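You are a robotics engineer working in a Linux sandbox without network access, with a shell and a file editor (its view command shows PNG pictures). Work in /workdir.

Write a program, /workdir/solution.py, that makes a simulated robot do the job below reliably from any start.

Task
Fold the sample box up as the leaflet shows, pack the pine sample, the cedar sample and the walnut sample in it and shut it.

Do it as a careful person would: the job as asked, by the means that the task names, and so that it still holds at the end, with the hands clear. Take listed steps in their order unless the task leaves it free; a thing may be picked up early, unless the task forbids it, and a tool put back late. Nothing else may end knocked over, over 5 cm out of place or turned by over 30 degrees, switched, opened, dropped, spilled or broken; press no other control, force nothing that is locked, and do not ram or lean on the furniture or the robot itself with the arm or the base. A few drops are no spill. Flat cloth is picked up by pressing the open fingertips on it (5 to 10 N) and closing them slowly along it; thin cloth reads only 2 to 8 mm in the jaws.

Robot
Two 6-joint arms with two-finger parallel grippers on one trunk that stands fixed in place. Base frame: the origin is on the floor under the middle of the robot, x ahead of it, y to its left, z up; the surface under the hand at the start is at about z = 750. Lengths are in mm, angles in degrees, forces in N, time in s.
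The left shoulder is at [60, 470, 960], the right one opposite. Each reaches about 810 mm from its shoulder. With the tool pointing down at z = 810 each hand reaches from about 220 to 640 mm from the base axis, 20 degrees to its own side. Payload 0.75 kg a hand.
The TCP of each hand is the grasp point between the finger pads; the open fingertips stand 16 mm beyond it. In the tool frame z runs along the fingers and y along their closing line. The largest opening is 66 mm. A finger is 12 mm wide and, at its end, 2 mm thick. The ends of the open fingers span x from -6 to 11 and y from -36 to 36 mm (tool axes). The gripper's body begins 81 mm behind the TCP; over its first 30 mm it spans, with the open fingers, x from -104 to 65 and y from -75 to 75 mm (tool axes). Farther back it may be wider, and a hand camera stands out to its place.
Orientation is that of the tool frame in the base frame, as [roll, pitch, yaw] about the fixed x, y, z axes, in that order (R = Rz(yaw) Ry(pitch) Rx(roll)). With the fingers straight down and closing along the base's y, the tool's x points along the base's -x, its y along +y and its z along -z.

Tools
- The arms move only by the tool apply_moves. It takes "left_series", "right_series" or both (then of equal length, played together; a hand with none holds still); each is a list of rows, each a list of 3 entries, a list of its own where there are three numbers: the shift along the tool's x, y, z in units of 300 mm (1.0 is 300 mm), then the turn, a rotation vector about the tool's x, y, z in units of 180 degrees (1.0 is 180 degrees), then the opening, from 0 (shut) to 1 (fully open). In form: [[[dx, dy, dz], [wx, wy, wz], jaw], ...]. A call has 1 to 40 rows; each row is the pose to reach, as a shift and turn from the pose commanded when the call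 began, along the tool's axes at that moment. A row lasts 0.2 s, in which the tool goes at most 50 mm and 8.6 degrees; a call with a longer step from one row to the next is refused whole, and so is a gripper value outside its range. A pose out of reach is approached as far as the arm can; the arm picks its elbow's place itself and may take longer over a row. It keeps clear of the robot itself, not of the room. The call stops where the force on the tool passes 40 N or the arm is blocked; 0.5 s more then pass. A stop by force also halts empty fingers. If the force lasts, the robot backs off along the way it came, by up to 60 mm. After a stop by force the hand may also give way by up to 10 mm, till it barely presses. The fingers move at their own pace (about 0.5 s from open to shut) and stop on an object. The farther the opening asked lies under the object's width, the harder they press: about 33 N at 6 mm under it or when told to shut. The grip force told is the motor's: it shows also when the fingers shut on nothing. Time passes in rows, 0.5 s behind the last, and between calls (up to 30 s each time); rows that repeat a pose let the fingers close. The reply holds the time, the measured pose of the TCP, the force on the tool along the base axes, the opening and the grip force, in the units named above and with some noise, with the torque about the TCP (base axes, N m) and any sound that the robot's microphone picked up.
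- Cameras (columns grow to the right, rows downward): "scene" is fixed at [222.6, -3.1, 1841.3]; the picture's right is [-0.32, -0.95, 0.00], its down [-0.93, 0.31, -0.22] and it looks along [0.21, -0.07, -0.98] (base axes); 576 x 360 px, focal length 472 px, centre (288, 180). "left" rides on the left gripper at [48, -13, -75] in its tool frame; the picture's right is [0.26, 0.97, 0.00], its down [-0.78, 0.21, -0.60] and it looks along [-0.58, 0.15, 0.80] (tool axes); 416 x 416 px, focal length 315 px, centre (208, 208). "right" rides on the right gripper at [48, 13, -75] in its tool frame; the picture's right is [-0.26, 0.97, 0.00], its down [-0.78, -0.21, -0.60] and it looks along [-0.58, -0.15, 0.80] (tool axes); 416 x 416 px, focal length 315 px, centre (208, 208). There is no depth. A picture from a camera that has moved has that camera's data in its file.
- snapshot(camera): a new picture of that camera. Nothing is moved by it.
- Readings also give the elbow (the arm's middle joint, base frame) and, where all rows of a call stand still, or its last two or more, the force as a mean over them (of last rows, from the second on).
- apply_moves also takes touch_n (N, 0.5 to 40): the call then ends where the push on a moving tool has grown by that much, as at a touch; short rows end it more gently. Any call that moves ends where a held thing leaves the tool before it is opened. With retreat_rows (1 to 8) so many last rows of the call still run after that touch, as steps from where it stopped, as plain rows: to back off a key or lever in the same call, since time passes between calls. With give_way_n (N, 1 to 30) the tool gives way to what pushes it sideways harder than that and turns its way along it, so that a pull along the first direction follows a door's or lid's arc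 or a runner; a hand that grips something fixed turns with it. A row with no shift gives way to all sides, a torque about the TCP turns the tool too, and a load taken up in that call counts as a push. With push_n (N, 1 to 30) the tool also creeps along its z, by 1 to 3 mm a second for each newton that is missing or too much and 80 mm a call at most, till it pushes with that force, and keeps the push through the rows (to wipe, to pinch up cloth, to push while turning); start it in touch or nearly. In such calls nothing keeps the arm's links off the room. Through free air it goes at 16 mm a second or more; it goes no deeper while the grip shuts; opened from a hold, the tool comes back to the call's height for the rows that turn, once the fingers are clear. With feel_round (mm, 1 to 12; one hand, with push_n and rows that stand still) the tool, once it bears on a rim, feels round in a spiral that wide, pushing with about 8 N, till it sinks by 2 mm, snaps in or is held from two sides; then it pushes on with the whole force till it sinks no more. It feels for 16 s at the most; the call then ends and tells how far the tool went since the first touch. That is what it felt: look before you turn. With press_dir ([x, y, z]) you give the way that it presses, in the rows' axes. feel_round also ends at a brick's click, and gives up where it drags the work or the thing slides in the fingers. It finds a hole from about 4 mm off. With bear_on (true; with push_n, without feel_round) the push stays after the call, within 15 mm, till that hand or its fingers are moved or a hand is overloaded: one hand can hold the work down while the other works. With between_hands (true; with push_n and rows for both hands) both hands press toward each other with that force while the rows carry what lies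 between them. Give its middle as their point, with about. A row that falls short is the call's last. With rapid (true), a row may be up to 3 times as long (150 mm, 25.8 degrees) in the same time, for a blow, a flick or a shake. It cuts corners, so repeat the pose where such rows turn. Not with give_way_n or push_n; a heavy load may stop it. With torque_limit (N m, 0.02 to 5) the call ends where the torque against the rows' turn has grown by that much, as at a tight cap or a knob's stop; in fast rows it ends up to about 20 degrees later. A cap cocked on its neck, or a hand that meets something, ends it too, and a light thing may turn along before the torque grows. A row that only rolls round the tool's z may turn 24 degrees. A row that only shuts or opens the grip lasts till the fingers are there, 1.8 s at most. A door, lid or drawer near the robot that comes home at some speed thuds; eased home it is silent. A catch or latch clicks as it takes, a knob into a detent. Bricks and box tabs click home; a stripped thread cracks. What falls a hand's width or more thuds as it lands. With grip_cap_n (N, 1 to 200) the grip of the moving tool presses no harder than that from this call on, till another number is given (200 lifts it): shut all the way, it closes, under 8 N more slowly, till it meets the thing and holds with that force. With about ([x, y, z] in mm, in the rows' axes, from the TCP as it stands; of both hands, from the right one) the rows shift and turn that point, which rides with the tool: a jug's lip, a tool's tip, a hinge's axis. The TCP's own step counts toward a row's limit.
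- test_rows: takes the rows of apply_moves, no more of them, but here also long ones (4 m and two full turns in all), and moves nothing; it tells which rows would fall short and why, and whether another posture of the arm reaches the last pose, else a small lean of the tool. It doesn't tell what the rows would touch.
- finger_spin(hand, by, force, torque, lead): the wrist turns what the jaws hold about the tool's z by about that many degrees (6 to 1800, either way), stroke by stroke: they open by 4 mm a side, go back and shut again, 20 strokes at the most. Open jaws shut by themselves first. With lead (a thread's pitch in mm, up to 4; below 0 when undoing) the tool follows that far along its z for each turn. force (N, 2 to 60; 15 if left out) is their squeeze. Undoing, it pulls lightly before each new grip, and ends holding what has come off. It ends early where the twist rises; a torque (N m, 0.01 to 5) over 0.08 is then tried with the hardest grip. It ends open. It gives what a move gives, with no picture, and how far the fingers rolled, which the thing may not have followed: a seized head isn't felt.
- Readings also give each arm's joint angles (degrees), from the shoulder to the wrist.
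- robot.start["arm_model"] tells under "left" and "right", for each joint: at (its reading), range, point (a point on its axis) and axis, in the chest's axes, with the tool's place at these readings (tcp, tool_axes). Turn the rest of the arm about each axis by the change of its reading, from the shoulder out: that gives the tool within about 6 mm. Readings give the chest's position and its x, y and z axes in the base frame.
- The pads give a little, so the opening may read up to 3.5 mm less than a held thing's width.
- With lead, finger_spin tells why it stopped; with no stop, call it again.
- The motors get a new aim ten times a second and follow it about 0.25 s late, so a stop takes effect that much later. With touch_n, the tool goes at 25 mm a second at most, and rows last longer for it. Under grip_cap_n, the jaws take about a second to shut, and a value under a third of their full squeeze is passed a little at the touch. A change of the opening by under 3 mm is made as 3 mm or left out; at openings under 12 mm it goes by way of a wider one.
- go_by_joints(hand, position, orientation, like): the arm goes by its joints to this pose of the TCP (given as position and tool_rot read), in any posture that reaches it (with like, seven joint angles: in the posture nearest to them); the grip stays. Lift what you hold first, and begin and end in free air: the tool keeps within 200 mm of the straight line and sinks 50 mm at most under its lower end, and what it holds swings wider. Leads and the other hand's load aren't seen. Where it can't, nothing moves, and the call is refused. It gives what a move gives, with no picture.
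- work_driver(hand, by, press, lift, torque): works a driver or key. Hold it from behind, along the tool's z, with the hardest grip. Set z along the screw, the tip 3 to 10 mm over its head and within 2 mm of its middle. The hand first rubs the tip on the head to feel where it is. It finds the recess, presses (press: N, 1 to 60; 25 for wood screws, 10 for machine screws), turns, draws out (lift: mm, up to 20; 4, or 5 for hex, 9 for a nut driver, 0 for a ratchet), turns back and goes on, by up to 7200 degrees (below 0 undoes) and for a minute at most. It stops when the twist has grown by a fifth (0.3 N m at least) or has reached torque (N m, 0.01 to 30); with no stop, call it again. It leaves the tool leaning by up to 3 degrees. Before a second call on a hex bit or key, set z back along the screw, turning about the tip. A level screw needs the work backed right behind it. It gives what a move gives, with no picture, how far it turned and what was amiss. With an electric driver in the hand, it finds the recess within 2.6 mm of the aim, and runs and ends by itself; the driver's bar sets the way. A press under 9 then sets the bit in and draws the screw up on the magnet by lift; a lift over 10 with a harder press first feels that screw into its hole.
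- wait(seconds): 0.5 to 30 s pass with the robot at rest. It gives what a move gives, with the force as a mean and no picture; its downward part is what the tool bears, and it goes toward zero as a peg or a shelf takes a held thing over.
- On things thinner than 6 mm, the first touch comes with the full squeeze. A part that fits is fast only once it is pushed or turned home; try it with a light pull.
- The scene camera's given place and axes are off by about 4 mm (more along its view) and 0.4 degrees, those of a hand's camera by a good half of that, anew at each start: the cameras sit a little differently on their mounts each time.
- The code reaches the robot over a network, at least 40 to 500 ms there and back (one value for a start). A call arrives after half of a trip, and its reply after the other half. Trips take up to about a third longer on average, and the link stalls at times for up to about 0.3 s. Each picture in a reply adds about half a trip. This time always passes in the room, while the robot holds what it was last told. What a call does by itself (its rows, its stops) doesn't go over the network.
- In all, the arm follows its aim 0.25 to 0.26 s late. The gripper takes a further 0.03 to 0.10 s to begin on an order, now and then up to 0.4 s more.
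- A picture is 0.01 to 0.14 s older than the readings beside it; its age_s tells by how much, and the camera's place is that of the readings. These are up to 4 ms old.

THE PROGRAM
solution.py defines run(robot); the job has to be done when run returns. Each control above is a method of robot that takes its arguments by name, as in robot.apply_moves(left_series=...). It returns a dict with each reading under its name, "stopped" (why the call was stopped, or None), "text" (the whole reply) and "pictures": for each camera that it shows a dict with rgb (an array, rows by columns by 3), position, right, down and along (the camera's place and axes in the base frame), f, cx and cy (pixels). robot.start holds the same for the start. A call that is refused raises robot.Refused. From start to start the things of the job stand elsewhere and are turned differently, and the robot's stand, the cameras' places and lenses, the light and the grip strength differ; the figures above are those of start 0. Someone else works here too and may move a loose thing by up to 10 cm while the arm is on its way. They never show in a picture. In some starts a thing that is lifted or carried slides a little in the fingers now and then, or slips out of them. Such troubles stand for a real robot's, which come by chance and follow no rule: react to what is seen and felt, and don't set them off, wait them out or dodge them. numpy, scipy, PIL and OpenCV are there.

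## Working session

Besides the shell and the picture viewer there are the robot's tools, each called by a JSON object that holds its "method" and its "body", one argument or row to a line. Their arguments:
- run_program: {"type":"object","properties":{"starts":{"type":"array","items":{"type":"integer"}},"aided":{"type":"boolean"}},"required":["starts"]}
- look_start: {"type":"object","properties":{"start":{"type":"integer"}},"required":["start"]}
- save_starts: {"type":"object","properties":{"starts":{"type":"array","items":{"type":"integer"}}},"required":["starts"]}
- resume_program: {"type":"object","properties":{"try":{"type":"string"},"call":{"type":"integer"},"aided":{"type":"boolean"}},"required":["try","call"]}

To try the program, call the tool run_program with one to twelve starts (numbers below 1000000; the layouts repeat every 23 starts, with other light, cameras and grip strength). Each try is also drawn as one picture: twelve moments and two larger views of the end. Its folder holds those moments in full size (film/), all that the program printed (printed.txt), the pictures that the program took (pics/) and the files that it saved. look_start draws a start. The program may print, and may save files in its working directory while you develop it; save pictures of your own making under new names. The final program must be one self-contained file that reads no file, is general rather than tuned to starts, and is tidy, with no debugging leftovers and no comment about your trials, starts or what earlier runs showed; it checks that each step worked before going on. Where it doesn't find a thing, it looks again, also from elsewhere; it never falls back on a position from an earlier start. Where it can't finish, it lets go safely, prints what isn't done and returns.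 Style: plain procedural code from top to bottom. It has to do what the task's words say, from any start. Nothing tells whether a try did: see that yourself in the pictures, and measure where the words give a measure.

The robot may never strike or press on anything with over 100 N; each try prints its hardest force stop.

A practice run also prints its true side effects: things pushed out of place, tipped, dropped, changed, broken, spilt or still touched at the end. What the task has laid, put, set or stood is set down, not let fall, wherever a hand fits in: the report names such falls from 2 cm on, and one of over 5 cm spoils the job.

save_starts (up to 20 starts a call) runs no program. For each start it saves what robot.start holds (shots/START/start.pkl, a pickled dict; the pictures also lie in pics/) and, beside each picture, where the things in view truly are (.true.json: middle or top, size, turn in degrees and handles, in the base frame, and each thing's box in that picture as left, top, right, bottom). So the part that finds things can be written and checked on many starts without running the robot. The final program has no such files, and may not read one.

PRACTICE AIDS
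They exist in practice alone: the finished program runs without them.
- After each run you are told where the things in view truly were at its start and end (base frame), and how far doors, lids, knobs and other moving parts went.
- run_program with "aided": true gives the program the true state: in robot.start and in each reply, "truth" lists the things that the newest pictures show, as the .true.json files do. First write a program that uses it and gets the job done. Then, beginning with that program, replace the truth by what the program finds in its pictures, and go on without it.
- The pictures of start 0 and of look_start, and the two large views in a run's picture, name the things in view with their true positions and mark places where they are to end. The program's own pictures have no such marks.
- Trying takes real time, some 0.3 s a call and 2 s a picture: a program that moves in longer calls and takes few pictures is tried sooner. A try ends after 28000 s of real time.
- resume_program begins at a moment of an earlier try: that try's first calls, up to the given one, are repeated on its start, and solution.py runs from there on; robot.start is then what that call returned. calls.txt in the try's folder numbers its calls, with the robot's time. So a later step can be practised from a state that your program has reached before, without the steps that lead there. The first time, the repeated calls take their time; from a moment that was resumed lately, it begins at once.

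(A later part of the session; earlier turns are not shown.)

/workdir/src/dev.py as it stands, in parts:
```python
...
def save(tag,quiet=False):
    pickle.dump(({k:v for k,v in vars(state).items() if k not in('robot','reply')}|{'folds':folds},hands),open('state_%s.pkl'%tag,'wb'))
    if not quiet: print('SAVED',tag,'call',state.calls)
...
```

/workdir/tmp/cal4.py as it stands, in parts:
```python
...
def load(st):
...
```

{"method": "run_program", "body": {
  "starts": [14,22,9],
  "aided": true
}}

```text
start 14: the program ran to its end; ended at 379 s after 211 calls; force stops 1, the hardest at 41 N; side effects: sample box front is still touched; sample box inner is still touched; picture: runs/062_start14/film.png
truly, at the start (base frame, mm): sample box middle [453.0, 42.0, 751.0], turned 19.0 degrees; pine sample middle [371.0, -297.0, 763.0], turned -70.0 degrees; sample box inside top [452.0, 44.0, 753.0], turned 19.0 degrees; cedar sample middle [467.0, -294.0, 763.0], turned -62.0 degrees; walnut sample middle [588.0, -279.0, 763.0], turned -114.0 degrees; sample box left side middle [346.0, 6.0, 751.0], turned to 0.0 degrees (shut 90.0, open 0.0); sample box left back ear middle [309.0, 117.0, 751.0], turned to 0.0 degrees (shut 90.0, open 0.0); sample box left front ear middle [384.0, -105.0, 751.0], turned to -0.0 degrees (shut 90.0, open 0.0); sample box back wall middle [415.0, 153.0, 751.0], turned to -0.0 degrees (shut 90.0, open 0.0); sample box left lid wing middle [281.0, 230.0, 751.0], turned to 0.0 degrees (shut 90.0, open 0.0); sample box front wall middle [490.0, -69.0, 751.0], turned to -0.0 degrees (shut 90.0, open 0.0); sample box wall top middle [499.0, -96.0, 751.0], turned to -0.0 degrees (shut 90.0, open 0.0); sample box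 inner wall middle [509.0, -123.0, 751.0], turned to 0.0 degrees (shut 90.0, open 0.0); sample box lid middle [379.0, 259.0, 751.0], turned to 0.0 degrees (shut 90.0, open 0.0); sample box right side middle [559.0, 78.0, 751.0], turned to 0.0 degrees (shut 90.0, open 0.0); sample box right back ear middle [521.0, 189.0, 751.0], turned to 0.0 degrees (shut 90.0, open 0.0)
truly, at the end (base frame, mm): sample box middle [421.0, 92.0, 751.0], turned -2.0 degrees; pine sample middle [371.0, -297.0, 763.0], turned -70.0 degrees; sample box inside top [421.0, 93.0, 753.0], turned -2.0 degrees; cedar sample middle [467.0, -294.0, 763.0], turned -62.0 degrees; walnut sample middle [588.0, -279.0, 763.0], turned -114.0 degrees; sample box inner wall middle [419.0, 40.0, 809.0], turned to 14.6 degrees (shut 90.0, open 0.0); sample box wall top middle [417.0, 12.0, 803.0], turned to 55.9 degrees (shut 90.0, open 0.0); sample box left front ear middle [342.0, 30.0, 781.0], turned to 143.4 degrees (shut 90.0, open 0.0); sample box front wall middle [417.0, 4.0, 777.0], turned to 99.6 degrees (shut 90.0, open 0.0); sample box right front ear middle [493.0, 22.0, 781.0], turned to 139.1 degrees (shut 90.0, open 0.0); sample box left side middle [328.0, 96.0, 776.0], turned to 75.0 degrees (shut 90.0, open 0.0); sample box right side middle [515.0, 88.0, 776.0], turned to 73.5 degrees (shut 90.0, open 0.0); sample box left back ear middle [359.0, 182.0, 784.0], turned to 90.6 degrees (shut 90.0, open 0.0); sample box right back ear middle [491.0, 179.0, 784.0], turned to 85.6 degrees (shut 90.0, open 0.0); sample box back wall middle [426.0, 209.0, 752.0], turned to 0.0 degrees (shut 90.0, open 0.0); sample box lid middle [430.0, 321.0, 752.0], turned to -0.1 degrees (shut 90.0, open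 0.0)
truly, parts that move: sample box left side turns from 90 (shut) to 0 (open) degrees: 0 at the start, 0 to 146.7 on the way, 75 at the end; sample box left back ear turns from 90 (shut) to 0 (open) degrees: 0 at the start, -27.9 to 154.5 on the way, 90.6 at the end; sample box left front ear turns from 90 (shut) to 0 (open) degrees: -0 at the start, -27.9 to 146.6 on the way, 143.4 at the end; sample box back wall turns from 90 (shut) to 0 (open) degrees: -0 at the start, -0 to 3.9 on the way, 0 at the end; sample box left lid wing turns from 90 (shut) to 0 (open) degrees: 0 at the start, 0 to 0.1 on the way, 0.1 at the end; sample box front wall turns from 90 (shut) to 0 (open) degrees: -0 at the start, -0.1 to 100.8 on the way, 99.6 at the end; sample box wall top turns from 90 (shut) to 0 (open) degrees: -0 at the start, -0 to 57.6 on the way, 55.9 at the end; sample box inner wall turns from 90 (shut) to 0 (open) degrees: 0 at the start, 0 to 24.4 on the way, 14.6 at the end
27 cal [453.  42.  19.] 
52 A [424.  89.   1.] 
56 flat [424.  89.   1.] 
78 side1 [422.  90.   2.] ffe=-6 fbe=-6
98 side-1 [422.  89.   2.] nfe=-12 nbe=-12
111 ear-11 [421.  88.   2.] nbe=91
124 ear11 [422.  89.   2.] fbe=86
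137 ear-1-1 [422.  88.   2.] nfe=86
150 ear1-1 [417.  87.  -1.] ffe=90
162 up1 [417.  87.  -1.] ffe=86
174 up-1 [417.  87.  -1.] 
195 front [416.  91.  -2.] ffe=88 wt=17 iw=10
#211 379s lock_front | l* [-73 -89 52] e[-0.4 -0.5 0.1] F[-1 1 1] 1 w0.0/23 | r [3 -62 59] e[3.4 21.5 46.9] F[-9 -13 2] 15 w7.5/0 stopped in row 5 (right hand): the force on the tool passed its limit at 41 N (the readings are from after the stop); the commanded pose is now the me
FAILED 211 ['job', 'lock_front', 'move', 'send'] Trouble('a move was stopped: stopped in row 5 (right hand): the force on the tool passed its limit at 41 N (the readings

start 22: the program ran to its end; ended at 473 s after 252 calls; force stops 0; side effects: none; picture: runs/062_start22/film.png
truly, at the start (base frame, mm): sample box middle [415.0, 30.0, 751.0], turned -28.0 degrees; pine sample middle [391.0, -268.0, 763.0], turned -98.0 degrees; sample box inside top [416.0, 32.0, 753.0], turned -28.0 degrees; cedar sample middle [481.0, -254.0, 763.0], turned -55.0 degrees; walnut sample middle [583.0, -164.0, 763.0], turned -83.0 degrees; sample box left side middle [316.0, 83.0, 751.0], turned to 0.0 degrees (shut 90.0, open 0.0); sample box left front ear middle [262.0, -21.0, 751.0], turned to -0.0 degrees (shut 90.0, open 0.0); sample box front wall middle [361.0, -74.0, 751.0], turned to -0.0 degrees (shut 90.0, open 0.0); sample box left back ear middle [371.0, 186.0, 751.0], turned to 0.0 degrees (shut 90.0, open 0.0); sample box back wall middle [470.0, 134.0, 751.0], turned to -0.0 degrees (shut 90.0, open 0.0); sample box wall top middle [347.0, -99.0, 751.0], turned to -0.0 degrees (shut 90.0, open 0.0); sample box inner wall middle [334.0, -124.0, 751.0], turned to 0.0 degrees (shut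 90.0, open 0.0); sample box right side middle [515.0, -22.0, 751.0], turned to 0.0 degrees (shut 90.0, open 0.0); sample box right front ear middle [460.0, -126.0, 751.0], turned to -0.0 degrees (shut 90.0, open 0.0); sample box right back ear middle [569.0, 81.0, 751.0], turned to 0.0 degrees (shut 90.0, open 0.0); sample box left lid wing middle [434.0, 284.0, 751.0], turned to 0.0 degrees (shut 90.0, open 0.0)
truly, at the end (base frame, mm): sample box middle [414.0, 101.0, 752.0], turned -4.0 degrees; pine sample middle [391.0, -268.0, 763.0], turned -98.0 degrees; sample box inside top [414.0, 102.0, 753.0], turned -4.0 degrees; cedar sample middle [481.0, -254.0, 763.0], turned -55.0 degrees; walnut sample middle [583.0, -164.0, 763.0], turned -83.0 degrees; sample box front wall middle [407.0, -17.0, 751.0], turned to 0.0 degrees (shut 90.0, open 0.0); sample box wall top middle [405.0, -45.0, 752.0], turned to 0.1 degrees (shut 90.0, open 0.0); sample box left front ear middle [350.0, 14.0, 779.0], turned to 85.1 degrees (shut 90.0, open 0.0); sample box inner wall middle [403.0, -74.0, 752.0], turned to 0.1 degrees (shut 90.0, open 0.0); sample box right front ear middle [501.0, -23.0, 776.0], turned to -1.3 degrees (shut 90.0, open 0.0); sample box left side middle [326.0, 106.0, 777.0], turned to 86.1 degrees (shut 90.0, open 0.0); sample box right side middle [507.0, 95.0, 776.0], turned to 74.6 degrees (shut 90.0, open 0.0); sample box left back ear middle [360.0, 192.0, 779.0], turned to 90.7 degrees (shut 90.0, open 0.0); sample box right back ear middle [485.0, 186.0, 784.0], turned to 87.4 degrees (shut 90.0, open 0.0); sample box back wall middle [421.0, 218.0, 752.0], turned to -0.0 degrees (shut 90.0, open 0.0); sample box lid middle [428.0, 329.0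, 751.0], turned to 0.0 degrees (shut 90.0, open 0.0)
truly, parts that move: sample box left side turns from 90 (shut) to 0 (open) degrees: 0 at the start, 0 to 145.4 on the way, 86.1 at the end; sample box left front ear turns from 90 (shut) to 0 (open) degrees: -0 at the start, -25.5 to 144.2 on the way, 85.1 at the end; sample box front wall turns from 90 (shut) to 0 (open) degrees: -0 at the start, -0 to 1 on the way, 0 at the end; sample box left back ear turns from 90 (shut) to 0 (open) degrees: 0 at the start, -25.4 to 154.2 on the way, 90.7 at the end; sample box back wall turns from 90 (shut) to 0 (open) degrees: -0 at the start, -0 to 0.2 on the way, -0 at the end; sample box wall top turns from 90 (shut) to 0 (open) degrees: -0 at the start, -0.6 to 0.1 on the way, 0.1 at the end; sample box inner wall turns from 90 (shut) to 0 (open) degrees: 0 at the start, -0.4 to 0.1 on the way, 0.1 at the end; sample box right side turns from 90 (shut) to 0 (open) degrees: 0 at the start, 0 to 140.4 on the way, 74.6 at the end
27 cal [415.  30. -28.] 
60 A [420.  92.  -1.] 
64 flat [420.  92.  -1.] 
85 side1 [419.  93.  -1.] 
105 side-1 [419.  89.  -1.] nfe=-10 nbe=-10
118 ear-11 [419.  89.  -1.] nbe=91
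131 ear11 [421.  91.  -1.] fbe=88
144 ear-1-1 [420.  92.  -1.] nfe=85
157 ear1-1 [417.  97.  -3.] ffe=-2
169 up1 [416.  97.  -3.] 
181 up-1 [416.  98.  -3.] 
202 front [416. 102.  -4.] 
227 locked [414. 103.  -4.] 
248 lid [414. 101.  -4.] fs=75 ns=86
FAILED 252 ['job', 'fold_wing', 'move', 'joints_for'] Trouble("a pose is out of the left arm's reach")

start 9: the program ran to its end; ended at 395 s after 219 calls; force stops 0; side effects: none; picture: runs/062_start9/film.png
truly, at the start (base frame, mm): sample box middle [429.0, -27.0, 751.0], turned 6.0 degrees; pine sample middle [336.0, -298.0, 763.0], turned -63.0 degrees; sample box inside top [429.0, -26.0, 753.0], turned 6.0 degrees; cedar sample middle [478.0, -308.0, 763.0], turned -90.0 degrees; walnut sample middle [557.0, -262.0, 763.0], turned -119.0 degrees; sample box left side middle [318.0, -39.0, 751.0], turned to 0.0 degrees (shut 90.0, open 0.0); sample box left back ear middle [306.0, 77.0, 751.0], turned to 0.0 degrees (shut 90.0, open 0.0); sample box back wall middle [417.0, 89.0, 751.0], turned to -0.0 degrees (shut 90.0, open 0.0); sample box left front ear middle [330.0, -156.0, 751.0], turned to -0.0 degrees (shut 90.0, open 0.0); sample box left lid wing middle [304.0, 194.0, 751.0], turned to 0.0 degrees (shut 90.0, open 0.0); sample box front wall middle [441.0, -144.0, 751.0], turned to -0.0 degrees (shut 90.0, open 0.0); sample box lid middle [406.0, 201.0, 751.0], turned to 0.0 degrees (shut 90.0, open 0.0); sample box right side middle [541.0, -16.0, 751.0], turned to 0.0 degrees (shut 90.0, open 0.0); sample box right back ear middle [529.0, 100.0, 751.0], turned to 0.0 degrees (shut 90.0, open 0.0); sample box wall top middle [444.0, -173.0, 751.0], turned to -0.0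 degrees (shut 90.0, open 0.0); sample box inner wall middle [447.0, -201.0, 751.0], turned to 0.0 degrees (shut 90.0, open 0.0)
truly, at the end (base frame, mm): sample box middle [416.0, 109.0, 751.0], turned 1.0 degrees; pine sample middle [336.0, -298.0, 763.0], turned -63.0 degrees; sample box inside top [416.0, 111.0, 753.0], turned 1.0 degrees; cedar sample middle [478.0, -308.0, 763.0], turned -90.0 degrees; walnut sample middle [557.0, -262.0, 763.0], turned -119.0 degrees; sample box inner wall middle [418.0, -28.0, 784.0], turned to 10.0 degrees (shut 90.0, open 0.0); sample box left front ear middle [358.0, 18.0, 779.0], turned to 85.1 degrees (shut 90.0, open 0.0); sample box front wall middle [418.0, -8.0, 752.0], turned to 0.9 degrees (shut 90.0, open 0.0); sample box wall top middle [418.0, -33.0, 756.0], turned to 90.9 degrees (shut 90.0, open 0.0); sample box right front ear middle [519.0, -6.0, 773.0], turned to -1.4 degrees (shut 90.0, open 0.0); sample box left side middle [327.0, 108.0, 777.0], turned to 85.8 degrees (shut 90.0, open 0.0); sample box right side middle [516.0, 111.0, 773.0], turned to 57.4 degrees (shut 90.0, open 0.0); sample box left back ear middle [354.0, 195.0, 779.0], turned to 92.6 degrees (shut 90.0, open 0.0); sample box right back ear middle [494.0, 215.0, 786.0], turned to 56.9 degrees (shut 90.0, open 0.0); sample box back wall middle [413.0, 227.0, 752.0], turned to 0.0 degrees (shut 90.0, open 0.0); sample box lid middle [411.0, 339.0, 752.0], turned to -0.0 degrees (shut 90.0, open 0.0)
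truly, parts that move: sample box left side turns from 90 (shut) to 0 (open) degrees: 0 at the start, 0 to 145.7 on the way, 85.8 at the end; sample box left back ear turns from 90 (shut) to 0 (open) degrees: 0 at the start, -26.2 to 158.5 on the way, 92.6 at the end; sample box back wall turns from 90 (shut) to 0 (open) degrees: -0 at the start, -0 to 8.9 on the way, 0 at the end; sample box left front ear turns from 90 (shut) to 0 (open) degrees: -0 at the start, -26.3 to 144.5 on the way, 85.1 at the end; sample box left lid wing turns from 90 (shut) to 0 (open) degrees: 0 at the start, 0 to 0.1 on the way, 0.1 at the end; sample box front wall turns from 90 (shut) to 0 (open) degrees: -0 at the start, -0.1 to 5.8 on the way, 0.9 at the end; sample box lid turns from 90 (shut) to 0 (open) degrees: 0 at the start, -0.3 to 0 on the way, -0 at the end; sample box right side turns from 90 (shut) to 0 (open) degrees: 0 at the start, 0 to 138.5 on the way, 57.4 at the end
27 cal [429. -27.   6.] 
52 A [420.  87.   0.] 
56 flat [420.  87.   0.] 
76 side1 [418.  88.   0.] 
96 side-1 [416.  86.   1.] nfe=-11 nbe=-11
109 ear-11 [417.  87.   1.] nbe=93
122 ear11 [419.  89.   1.] fbe=56
135 ear-1-1 [418.  91.   1.] nfe=85
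148 ear1-1 [417.  92.   1.] 
160 up1 [417.  92.   0.] 
172 up-1 [417.  92.   1.] 
193 front [418.  96.   1.] wt=40 iw=7
218 locked [416. 109.   1.] wt=91 iw=10
FAILED 219 ['job', 'raise_lid', 'take_front', 'move', 'joints_for'] Trouble("a pose is out of the right arm's reach")
```

```bash
cd /workdir; sed -n '/== flat/,/== up-1/p' runs/062_start9/log.txt | cut -c1-170 | grep -v "look\|let_off"
```

```text
== flat
#57 81s fold_side | l [140 132 110] e[-0.1 2.4 0.3] F[-12 3 0] 13 w66.0/0
#58 83s hold_down | r [-41 5 100] e[-1. 0. 0.1] F[-8 -10 1] 13 w0.0/26
#59 85s hold_down | r [-43 5 4] e[-3.5 0. -0.5] F[-7 -8 9] 14 w0.0/26
#60 86s bear | r [-43 5 4] e[0.2 0.1 -0.2] F[3 6 11] 13 w0.0/26
#61 87s bear | r [-43 5 4] e[0.3 -0.1 -0.3] F[0 10 18] 20 w0.0/26
#62 89s prise | l [145 5 89] e[-1. 0. 1.8] F[-16 8 1] 18 w66.0/0 | r* [-43 5 4] e[0.3 -0.2 -0.4] F[0 10 17] 20 w0.0/26
#63 90s prise | l [142 7 0] e[-3.8 1.6 -2.6] F[1 -2 4] 4 w65.8/0 | r* [-43 5 4] e[0.4 -0.2 -0.4] F[0 8 16] 18 w0.0/25
#64 92s prise | l [137 9 0] e[-0.6 3.9 -2.3] F[24 -5 -3] 24 w66.1/0 | r* [-45 5 4] e[-1.3 -0.1 -0.4] F[-2 6 19] 20 w0.0/26
#65 97s prise | l [125 10 31] e[-2.9 5.2 -1.1] F[20 -2 -1] 20 w66.0/0 | r* [-47 5 4] e[-3.4 -0.1 -0.2] F[-3 5 21] 21 w0.0/26
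rim [38.5 28.7] 48.03734786656499
#66 99s prise | l [146 6 17] e[-0.1 0.6 2.5] F[-15 8 2] 17 w66.0/0 | r* [-47 5 4] e[-3.3 -0. -0.3] F[-3 5 20] 20 w0.0/26
#67 101s fold_side | l [132 5 0] e[-3.2 0.1 -2.4] F[10 -5 -4] 12 w66.0/0 | r* [-47 5 4] e[-3.3 -0. -0.3] F[-4 4 19] 19 w0.0/26
#68 105s fold_side | l [56 5 32] e[2.2 -0.4 3.1] F[13 -5 0] 14 w36.1/2 | r* [-46 5 4] e[-3.2 -0. -0.3] F[-3 4 18] 19 w0.0/26
angle 144 138.4623521595775
#69 106s fold_side | l [56 5 30] e[4.2 -0.4 4.9] F[9 -4 6] 11 w36.0/1 | r* [-46 5 4] e[-3.2 -0.1 -0.3] F[-4 4 19] 20 w0.0/26
angle 150.5376478404225 141.37107397504707
#71 116s fold_side | l [100 6 90] e[-0.5 1.3 -1.9] F[1 -1 -4] 5 w35.8/0 | r* [-46 5 4] e[-3.1 -0.1 -0.2] F[-6 2 19] 20 w0.0/26
== side1
#77 122s fold_side | l [-140 132 110] e[-0.3 2.2 0.3] F[1 1 3] 3 w65.8/0
#78 125s hold_down | r [47 -26 100] e[0.7 -0.7 0.4] F[-11 -12 2] 17 w0.0/25
#79 126s hold_down | r [45 -26 4] e[-1.1 -1.3 -1.1] F[-9 -10 11] 17 w0.0/26
#80 128s bear | r [45 -26 4] e[-0. -0.2 -0.3] F[3 5 11] 12 w0.0/26
#81 128s bear | r [45 -27 4] e[-0.3 -0.3 0.1] F[9 4 18] 20 w0.0/25
#82 130s prise | l [-147 -25 86] e[-1.9 0.1 0.5] F[-3 6 0] 7 w65.8/0 | r* [44 -27 4] e[-0.6 -0.5 0.1] F[6 3 19] 20 w0.0/26
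#83 132s prise | l [-149 -21 0] e[-3.5 3.7 -1.4] F[0 1 14] 15 w65.8/0 | r* [44 -27 4] e[-0.7 -0.6 0. ] F[6 3 19] 20 w0.0/26
#84 133s prise | l [-136 -23 0] e[1.1 2.2 -1.4] F[-18 8 6] 20 w66.0/2 | r* [44 -27 4] e[-0.7 -0.8 0. ] F[7 4 18] 20 w0.0/26
#85 139s prise | l [-117 -23 40] e[10.9 1.5 9.1] F[-15 5 4] 17 w66.0/1 | r* [45 -28 4] e[0.2 -1.6 -0.1] F[7 4 18] 20 w0.0/25
rim [30.5 38.9] 49.43465173685279
#86 141s prise | l [-147 -23 12] e[-0.2 2.2 -0.8] F[2 -1 3] 4 w65.8/0 | r* [45 -28 4] e[-0. -1.6 0.1] F[6 2 20] 21 w0.0/26
#87 142s fold_side | l [-129 -22 0] e[7. 3.1 -0.7] F[-5 6 3] 9 w65.8/0 | r* [45 -28 4] e[-0.1 -1.6 0.1] F[8 2 19] 21 w0.0/26
#88 147s fold_side | l [-57 -27 31] e[-2.4 -1.5 2. ] F[-11 8 10] 17 w35.6/1 | r* [45 -28 4] e[-0.2 -1.8 0. ] F[6 2 19] 21 w0.0/26
angle 144 138.0549430487268
#89 148s fold_side | l [-54 -26 28] e[-2.6 -1.5 3.2] F[-12 9 15] 21 w35.8/3 | r* [45 -28 4] e[-0.1 -1.9 0. ] F[6 2 20] 21 w0.0/25
angle 150.9450569512732 143.33470323805358
#91 158s fold_side | l [-101 -26 92] e[-0.7 -0.9 0.9] F[-4 8 1] 9 w35.0/0 | r* [44 -28 4] e[-0.7 -2. -0. ] F[5 2 21] 22 w0.0/25
== side-1
#97 165s hold_down | r [-2 -68 100] e[-2.2 -2. -0.3] F[1 1 3] 3 w0.0/23
#98 167s hold_down | r [-2 -68 3] e[-2.1 -1.7 -1.5] F[-7 -8 12] 16 w0.0/23
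#99 168s bear | r [-2 -68 3] e[0.3 0.1 -0.2] F[2 3 11] 12 w0.0/23
#100 170s fold_ear | l [-111 128 80] e[-0.5 1.4 -2. ] F[0 1 2] 3 w51.6/0 | r* [-2 -68 3] e[0. -0.3 -0.1] F[-1 1 11] 11 w0.0/23
#101 172s fold_ear | l [-112 127 10] e[-1.1 1. -1.6] F[2 -1 3] 4 w51.6/0 | r* [-2 -68 3] e[0.1 -0.3 -0.1] F[-1 1 10] 11 w0.0/23
#102 175s fold_ear | l [-67 53 33] e[0.9 1.1 -0. ] F[8 -7 -4] 11 w0.0/25 | r* [-2 -68 3] e[-0.1 -0.4 -0.2] F[0 1 12] 12 w0.0/24
#104 185s fold_ear | l [-50 111 95] e[1.6 0.7 0.8] F[1 0 -5] 5 w0.0/24 | r* [-2 -68 3] e[-0.2 -0.6 -0.2] F[0 2 13] 13 w0.0/23
== ear-11
#110 192s hold_down | r [-1 -68 101] e[-1. -1.6 1.3] F[1 1 3] 3 w0.0/26
#111 193s hold_down | r [-2 -67 4] e[-2.1 -0.9 -0.8] F[-7 -8 12] 16 w0.0/26
#112 194s bear | r [-2 -67 4] e[0.1 0.1 -0.2] F[6 7 11] 14 w0.0/26
#113 197s fold_ear | l [104 129 84] e[0.3 -1. 1.8] F[-10 4 2] 11 w52.0/0 | r* [-2 -67 4] e[0.1 0.2 -0.2] F[5 6 12] 14 w0.0/26
#114 198s fold_ear | l [103 129 14] e[-0.9 -0.6 1. ] F[1 -1 3] 3 w52.0/0 | r* [-2 -67 4] e[0.1 0.1 -0.1] F[5 6 11] 14 w0.0/26
#115 202s fold_ear | l [62 42 40] e[-5. -9.4 7.5] F[-9 3 6] 11 w0.0/26 | r* [-2 -67 4] e[0.1 -0.1 -0.1] F[4 6 12] 14 w0.0/26
#117 212s fold_ear | l [52 112 93] e[0.9 2.2 -1.1] F[0 0 -6] 6 w0.0/26 | r* [-2 -67 4] e[-0.1 -0.3 -0.1] F[1 3 11] 12 w0.0/26
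== ear11
#123 218s hold_down | l [-2 67 99] e[-1.7 1.4 -0.6] F[0 1 3] 3 w0.0/26
#124 220s hold_down | l [-5 69 2] e[-5. 3.4 -2.7] F[-1 1 10] 10 w0.0/26
#125 221s bear | l [-5 70 2] e[0. 0.1 -0.1] F[5 -6 9] 12 w0.0/26
#126 223s fold_ear | l* [-5 70 2] e[-0.1 0.2 -0.2] F[6 -3 11] 13 w0.0/26 | r [-112 -128 81] e[-1.5 -1.2 -0.4] F[2 1 3] 4 w52.4/0
#127 224s fold_ear | l* [-5 70 2] e[-0.1 0.3 -0.2] F[5 -4 11] 12 w0.0/26 | r [-112 -128 11] e[-1.3 -2.1 -0.7] F[1 1 4] 5 w52.4/0
#128 228s fold_ear | l* [-5 70 2] e[-0.3 0.5 -0.2] F[4 -4 10] 12 w0.0/26 | r [-65 -51 37] e[2.6 0.7 4.3] F[-5 -8 2] 10 w0.8/0
#130 238s fold_ear | l* [-6 70 2] e[-0.7 0.9 -0.4] F[3 -3 10] 11 w0.0/26 | r [-51 -111 95] e[0.2 -1. 0.5] F[1 0 -6] 6 w1.0/0
== ear-1-1
#136 244s hold_down | l [-3 66 98] e[-2.6 0.1 -1.8] F[0 1 2] 2 w0.0/26
#137 246s hold_down | l [-4 70 3] e[-4.1 3.7 -2.1] F[0 1 13] 13 w0.0/26
#138 247s bear | l [-4 70 3] e[-0.2 0.1 -0.1] F[4 -3 10] 11 w0.0/26
#139 249s fold_ear | l* [-5 70 3] e[-0.4 0.5 -0.1] F[1 -2 11] 11 w0.0/26 | r [102 -132 82] e[-1.2 -1.7 -0.2] F[-16 -10 1] 19 w52.6/0
#140 250s fold_ear | l* [-5 70 3] e[-0.4 0.7 -0.2] F[2 -1 11] 11 w0.0/26 | r [111 -135 21] e[7.8 -5.1 8.8] F[2 -2 8] 8 w52.4/0
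#141 254s fold_ear | l* [-4 70 3] e[-0.3 0.8 -0.3] F[1 -2 11] 11 w0.0/26 | r [65 -52 34] e[-2.6 -0.1 1.7] F[-13 -11 2] 17 w0.0/26
#143 264s fold_ear | l* [-5 71 3] e[-0.4 0.9 -0.3] F[1 -1 12] 12 w0.0/26 | r [53 -112 92] e[1.6 -2.3 -1.9] F[1 1 -5] 5 w0.0/26
== ear1-1
#149 270s hold_down | l [0 69 99] e[-0.1 1.1 -0.5] F[1 0 3] 3 w0.0/26
#150 272s hold_down | l [-4 70 3] e[-3.8 2. -2.2] F[-5 3 13] 14 w0.0/26
#151 273s bear | l [-4 70 3] e[-0.1 0. -0. ] F[1 -3 11] 11 w0.0/26
#152 275s right_side | l* [-4 70 3] e[-0.1 0.1 -0.1] F[2 -3 11] 11 w0.0/26 | r [114 -61 83] e[-2.4 -1.2 2.8] F[-12 -10 0] 16 w52.8/0
#153 276s right_side | l* [-4 70 3] e[-0.1 0.2 -0.1] F[1 -2 12] 12 w0.0/26 | r [83 -58 32] e[-3.5 2.3 -3.8] F[12 13 -4] 18 w52.8/0
#155 282s right_side | l* [-4 70 3] e[-0.1 0.2 -0.1] F[1 -2 11] 11 w0.0/26 | r [108 -61 78] e[-0.1 -0.9 -1.6] F[-1 1 -5] 5 w52.8/0
== up1
#161 288s hold_down | l [-1 71 101] e[-0.7 2.5 0.6] F[2 1 3] 4 w0.0/25
#162 290s hold_down | l [-3 71 2] e[-3.5 2.8 -2.9] F[0 1 13] 13 w0.0/25
#163 290s bear | l [-4 71 2] e[-0.1 0.2 -0.1] F[2 -3 10] 11 w0.0/25
#164 293s right_side | l* [-4 71 2] e[-0.1 0.3 -0.2] F[1 -3 11] 12 w0.0/25 | r [-118 -57 80] e[-1.5 3.3 0.1] F[-3 -5 2] 6 w51.8/0
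#165 295s right_side | l* [-4 71 2] e[-0.1 0.3 -0.2] F[2 -3 10] 11 w0.0/25 | r [-88 -59 37] e[-2.9 0.6 1.5] F[-10 -11 2] 15 w51.8/0
#167 300s right_side | l* [-4 71 2] e[-0.2 0.4 -0.2] F[3 -1 12] 12 w0.0/25 | r [-108 -61 80] e[-0.3 -1.2 -0.2] F[1 1 -4] 5 w51.8/0
== up-1
```

```bash
cd /workdir; cat > showrec.py <<'E'
import pickle,sys,numpy as np,cv2
from PIL import Image
cols=int(sys.argv[1]);sc=float(sys.argv[2]);ims=[]
for a in sys.argv[3:]:
    run,tags=a.split(':');R=pickle.load(open('runs/%s/recs.pkl'%run.replace('_','_start'),'rb'))
    for t in tags.split(','):
        cam=t.partition('/')[2];t=t.partition('/')[0]
        for r in R:
            if r['tag']==t:
                for x in r['shots']:
                    if cam and x[0][0]!=cam: continue
                    im=np.ascontiguousarray(x[1]['rgb']).astype('uint8');cv2.putText(im,run+' '+t,(3,14),0,.5,(0,255,255),1);ims.append(im)
while len(ims)%cols: ims.append(ims[0]*0)
M=np.vstack([np.hstack(ims[i:i+cols]) for i in range(0,len(ims),cols)])
Image.fromarray(cv2.resize(M,None,fx=sc,fy=sc,interpolation=cv2.INTER_AREA)).save('tmp/m.png')
E
python3 showrec.py 4 0.9 062_9:ear-11/l,ear11/l,ear1-1/r,front/r 062_22:ear11/l,ear-1-1/r,ear1-1/r,front/r 062_14:ear1-1/r,up1/r,up-1/r,front/r
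```

```text
(no output)
```

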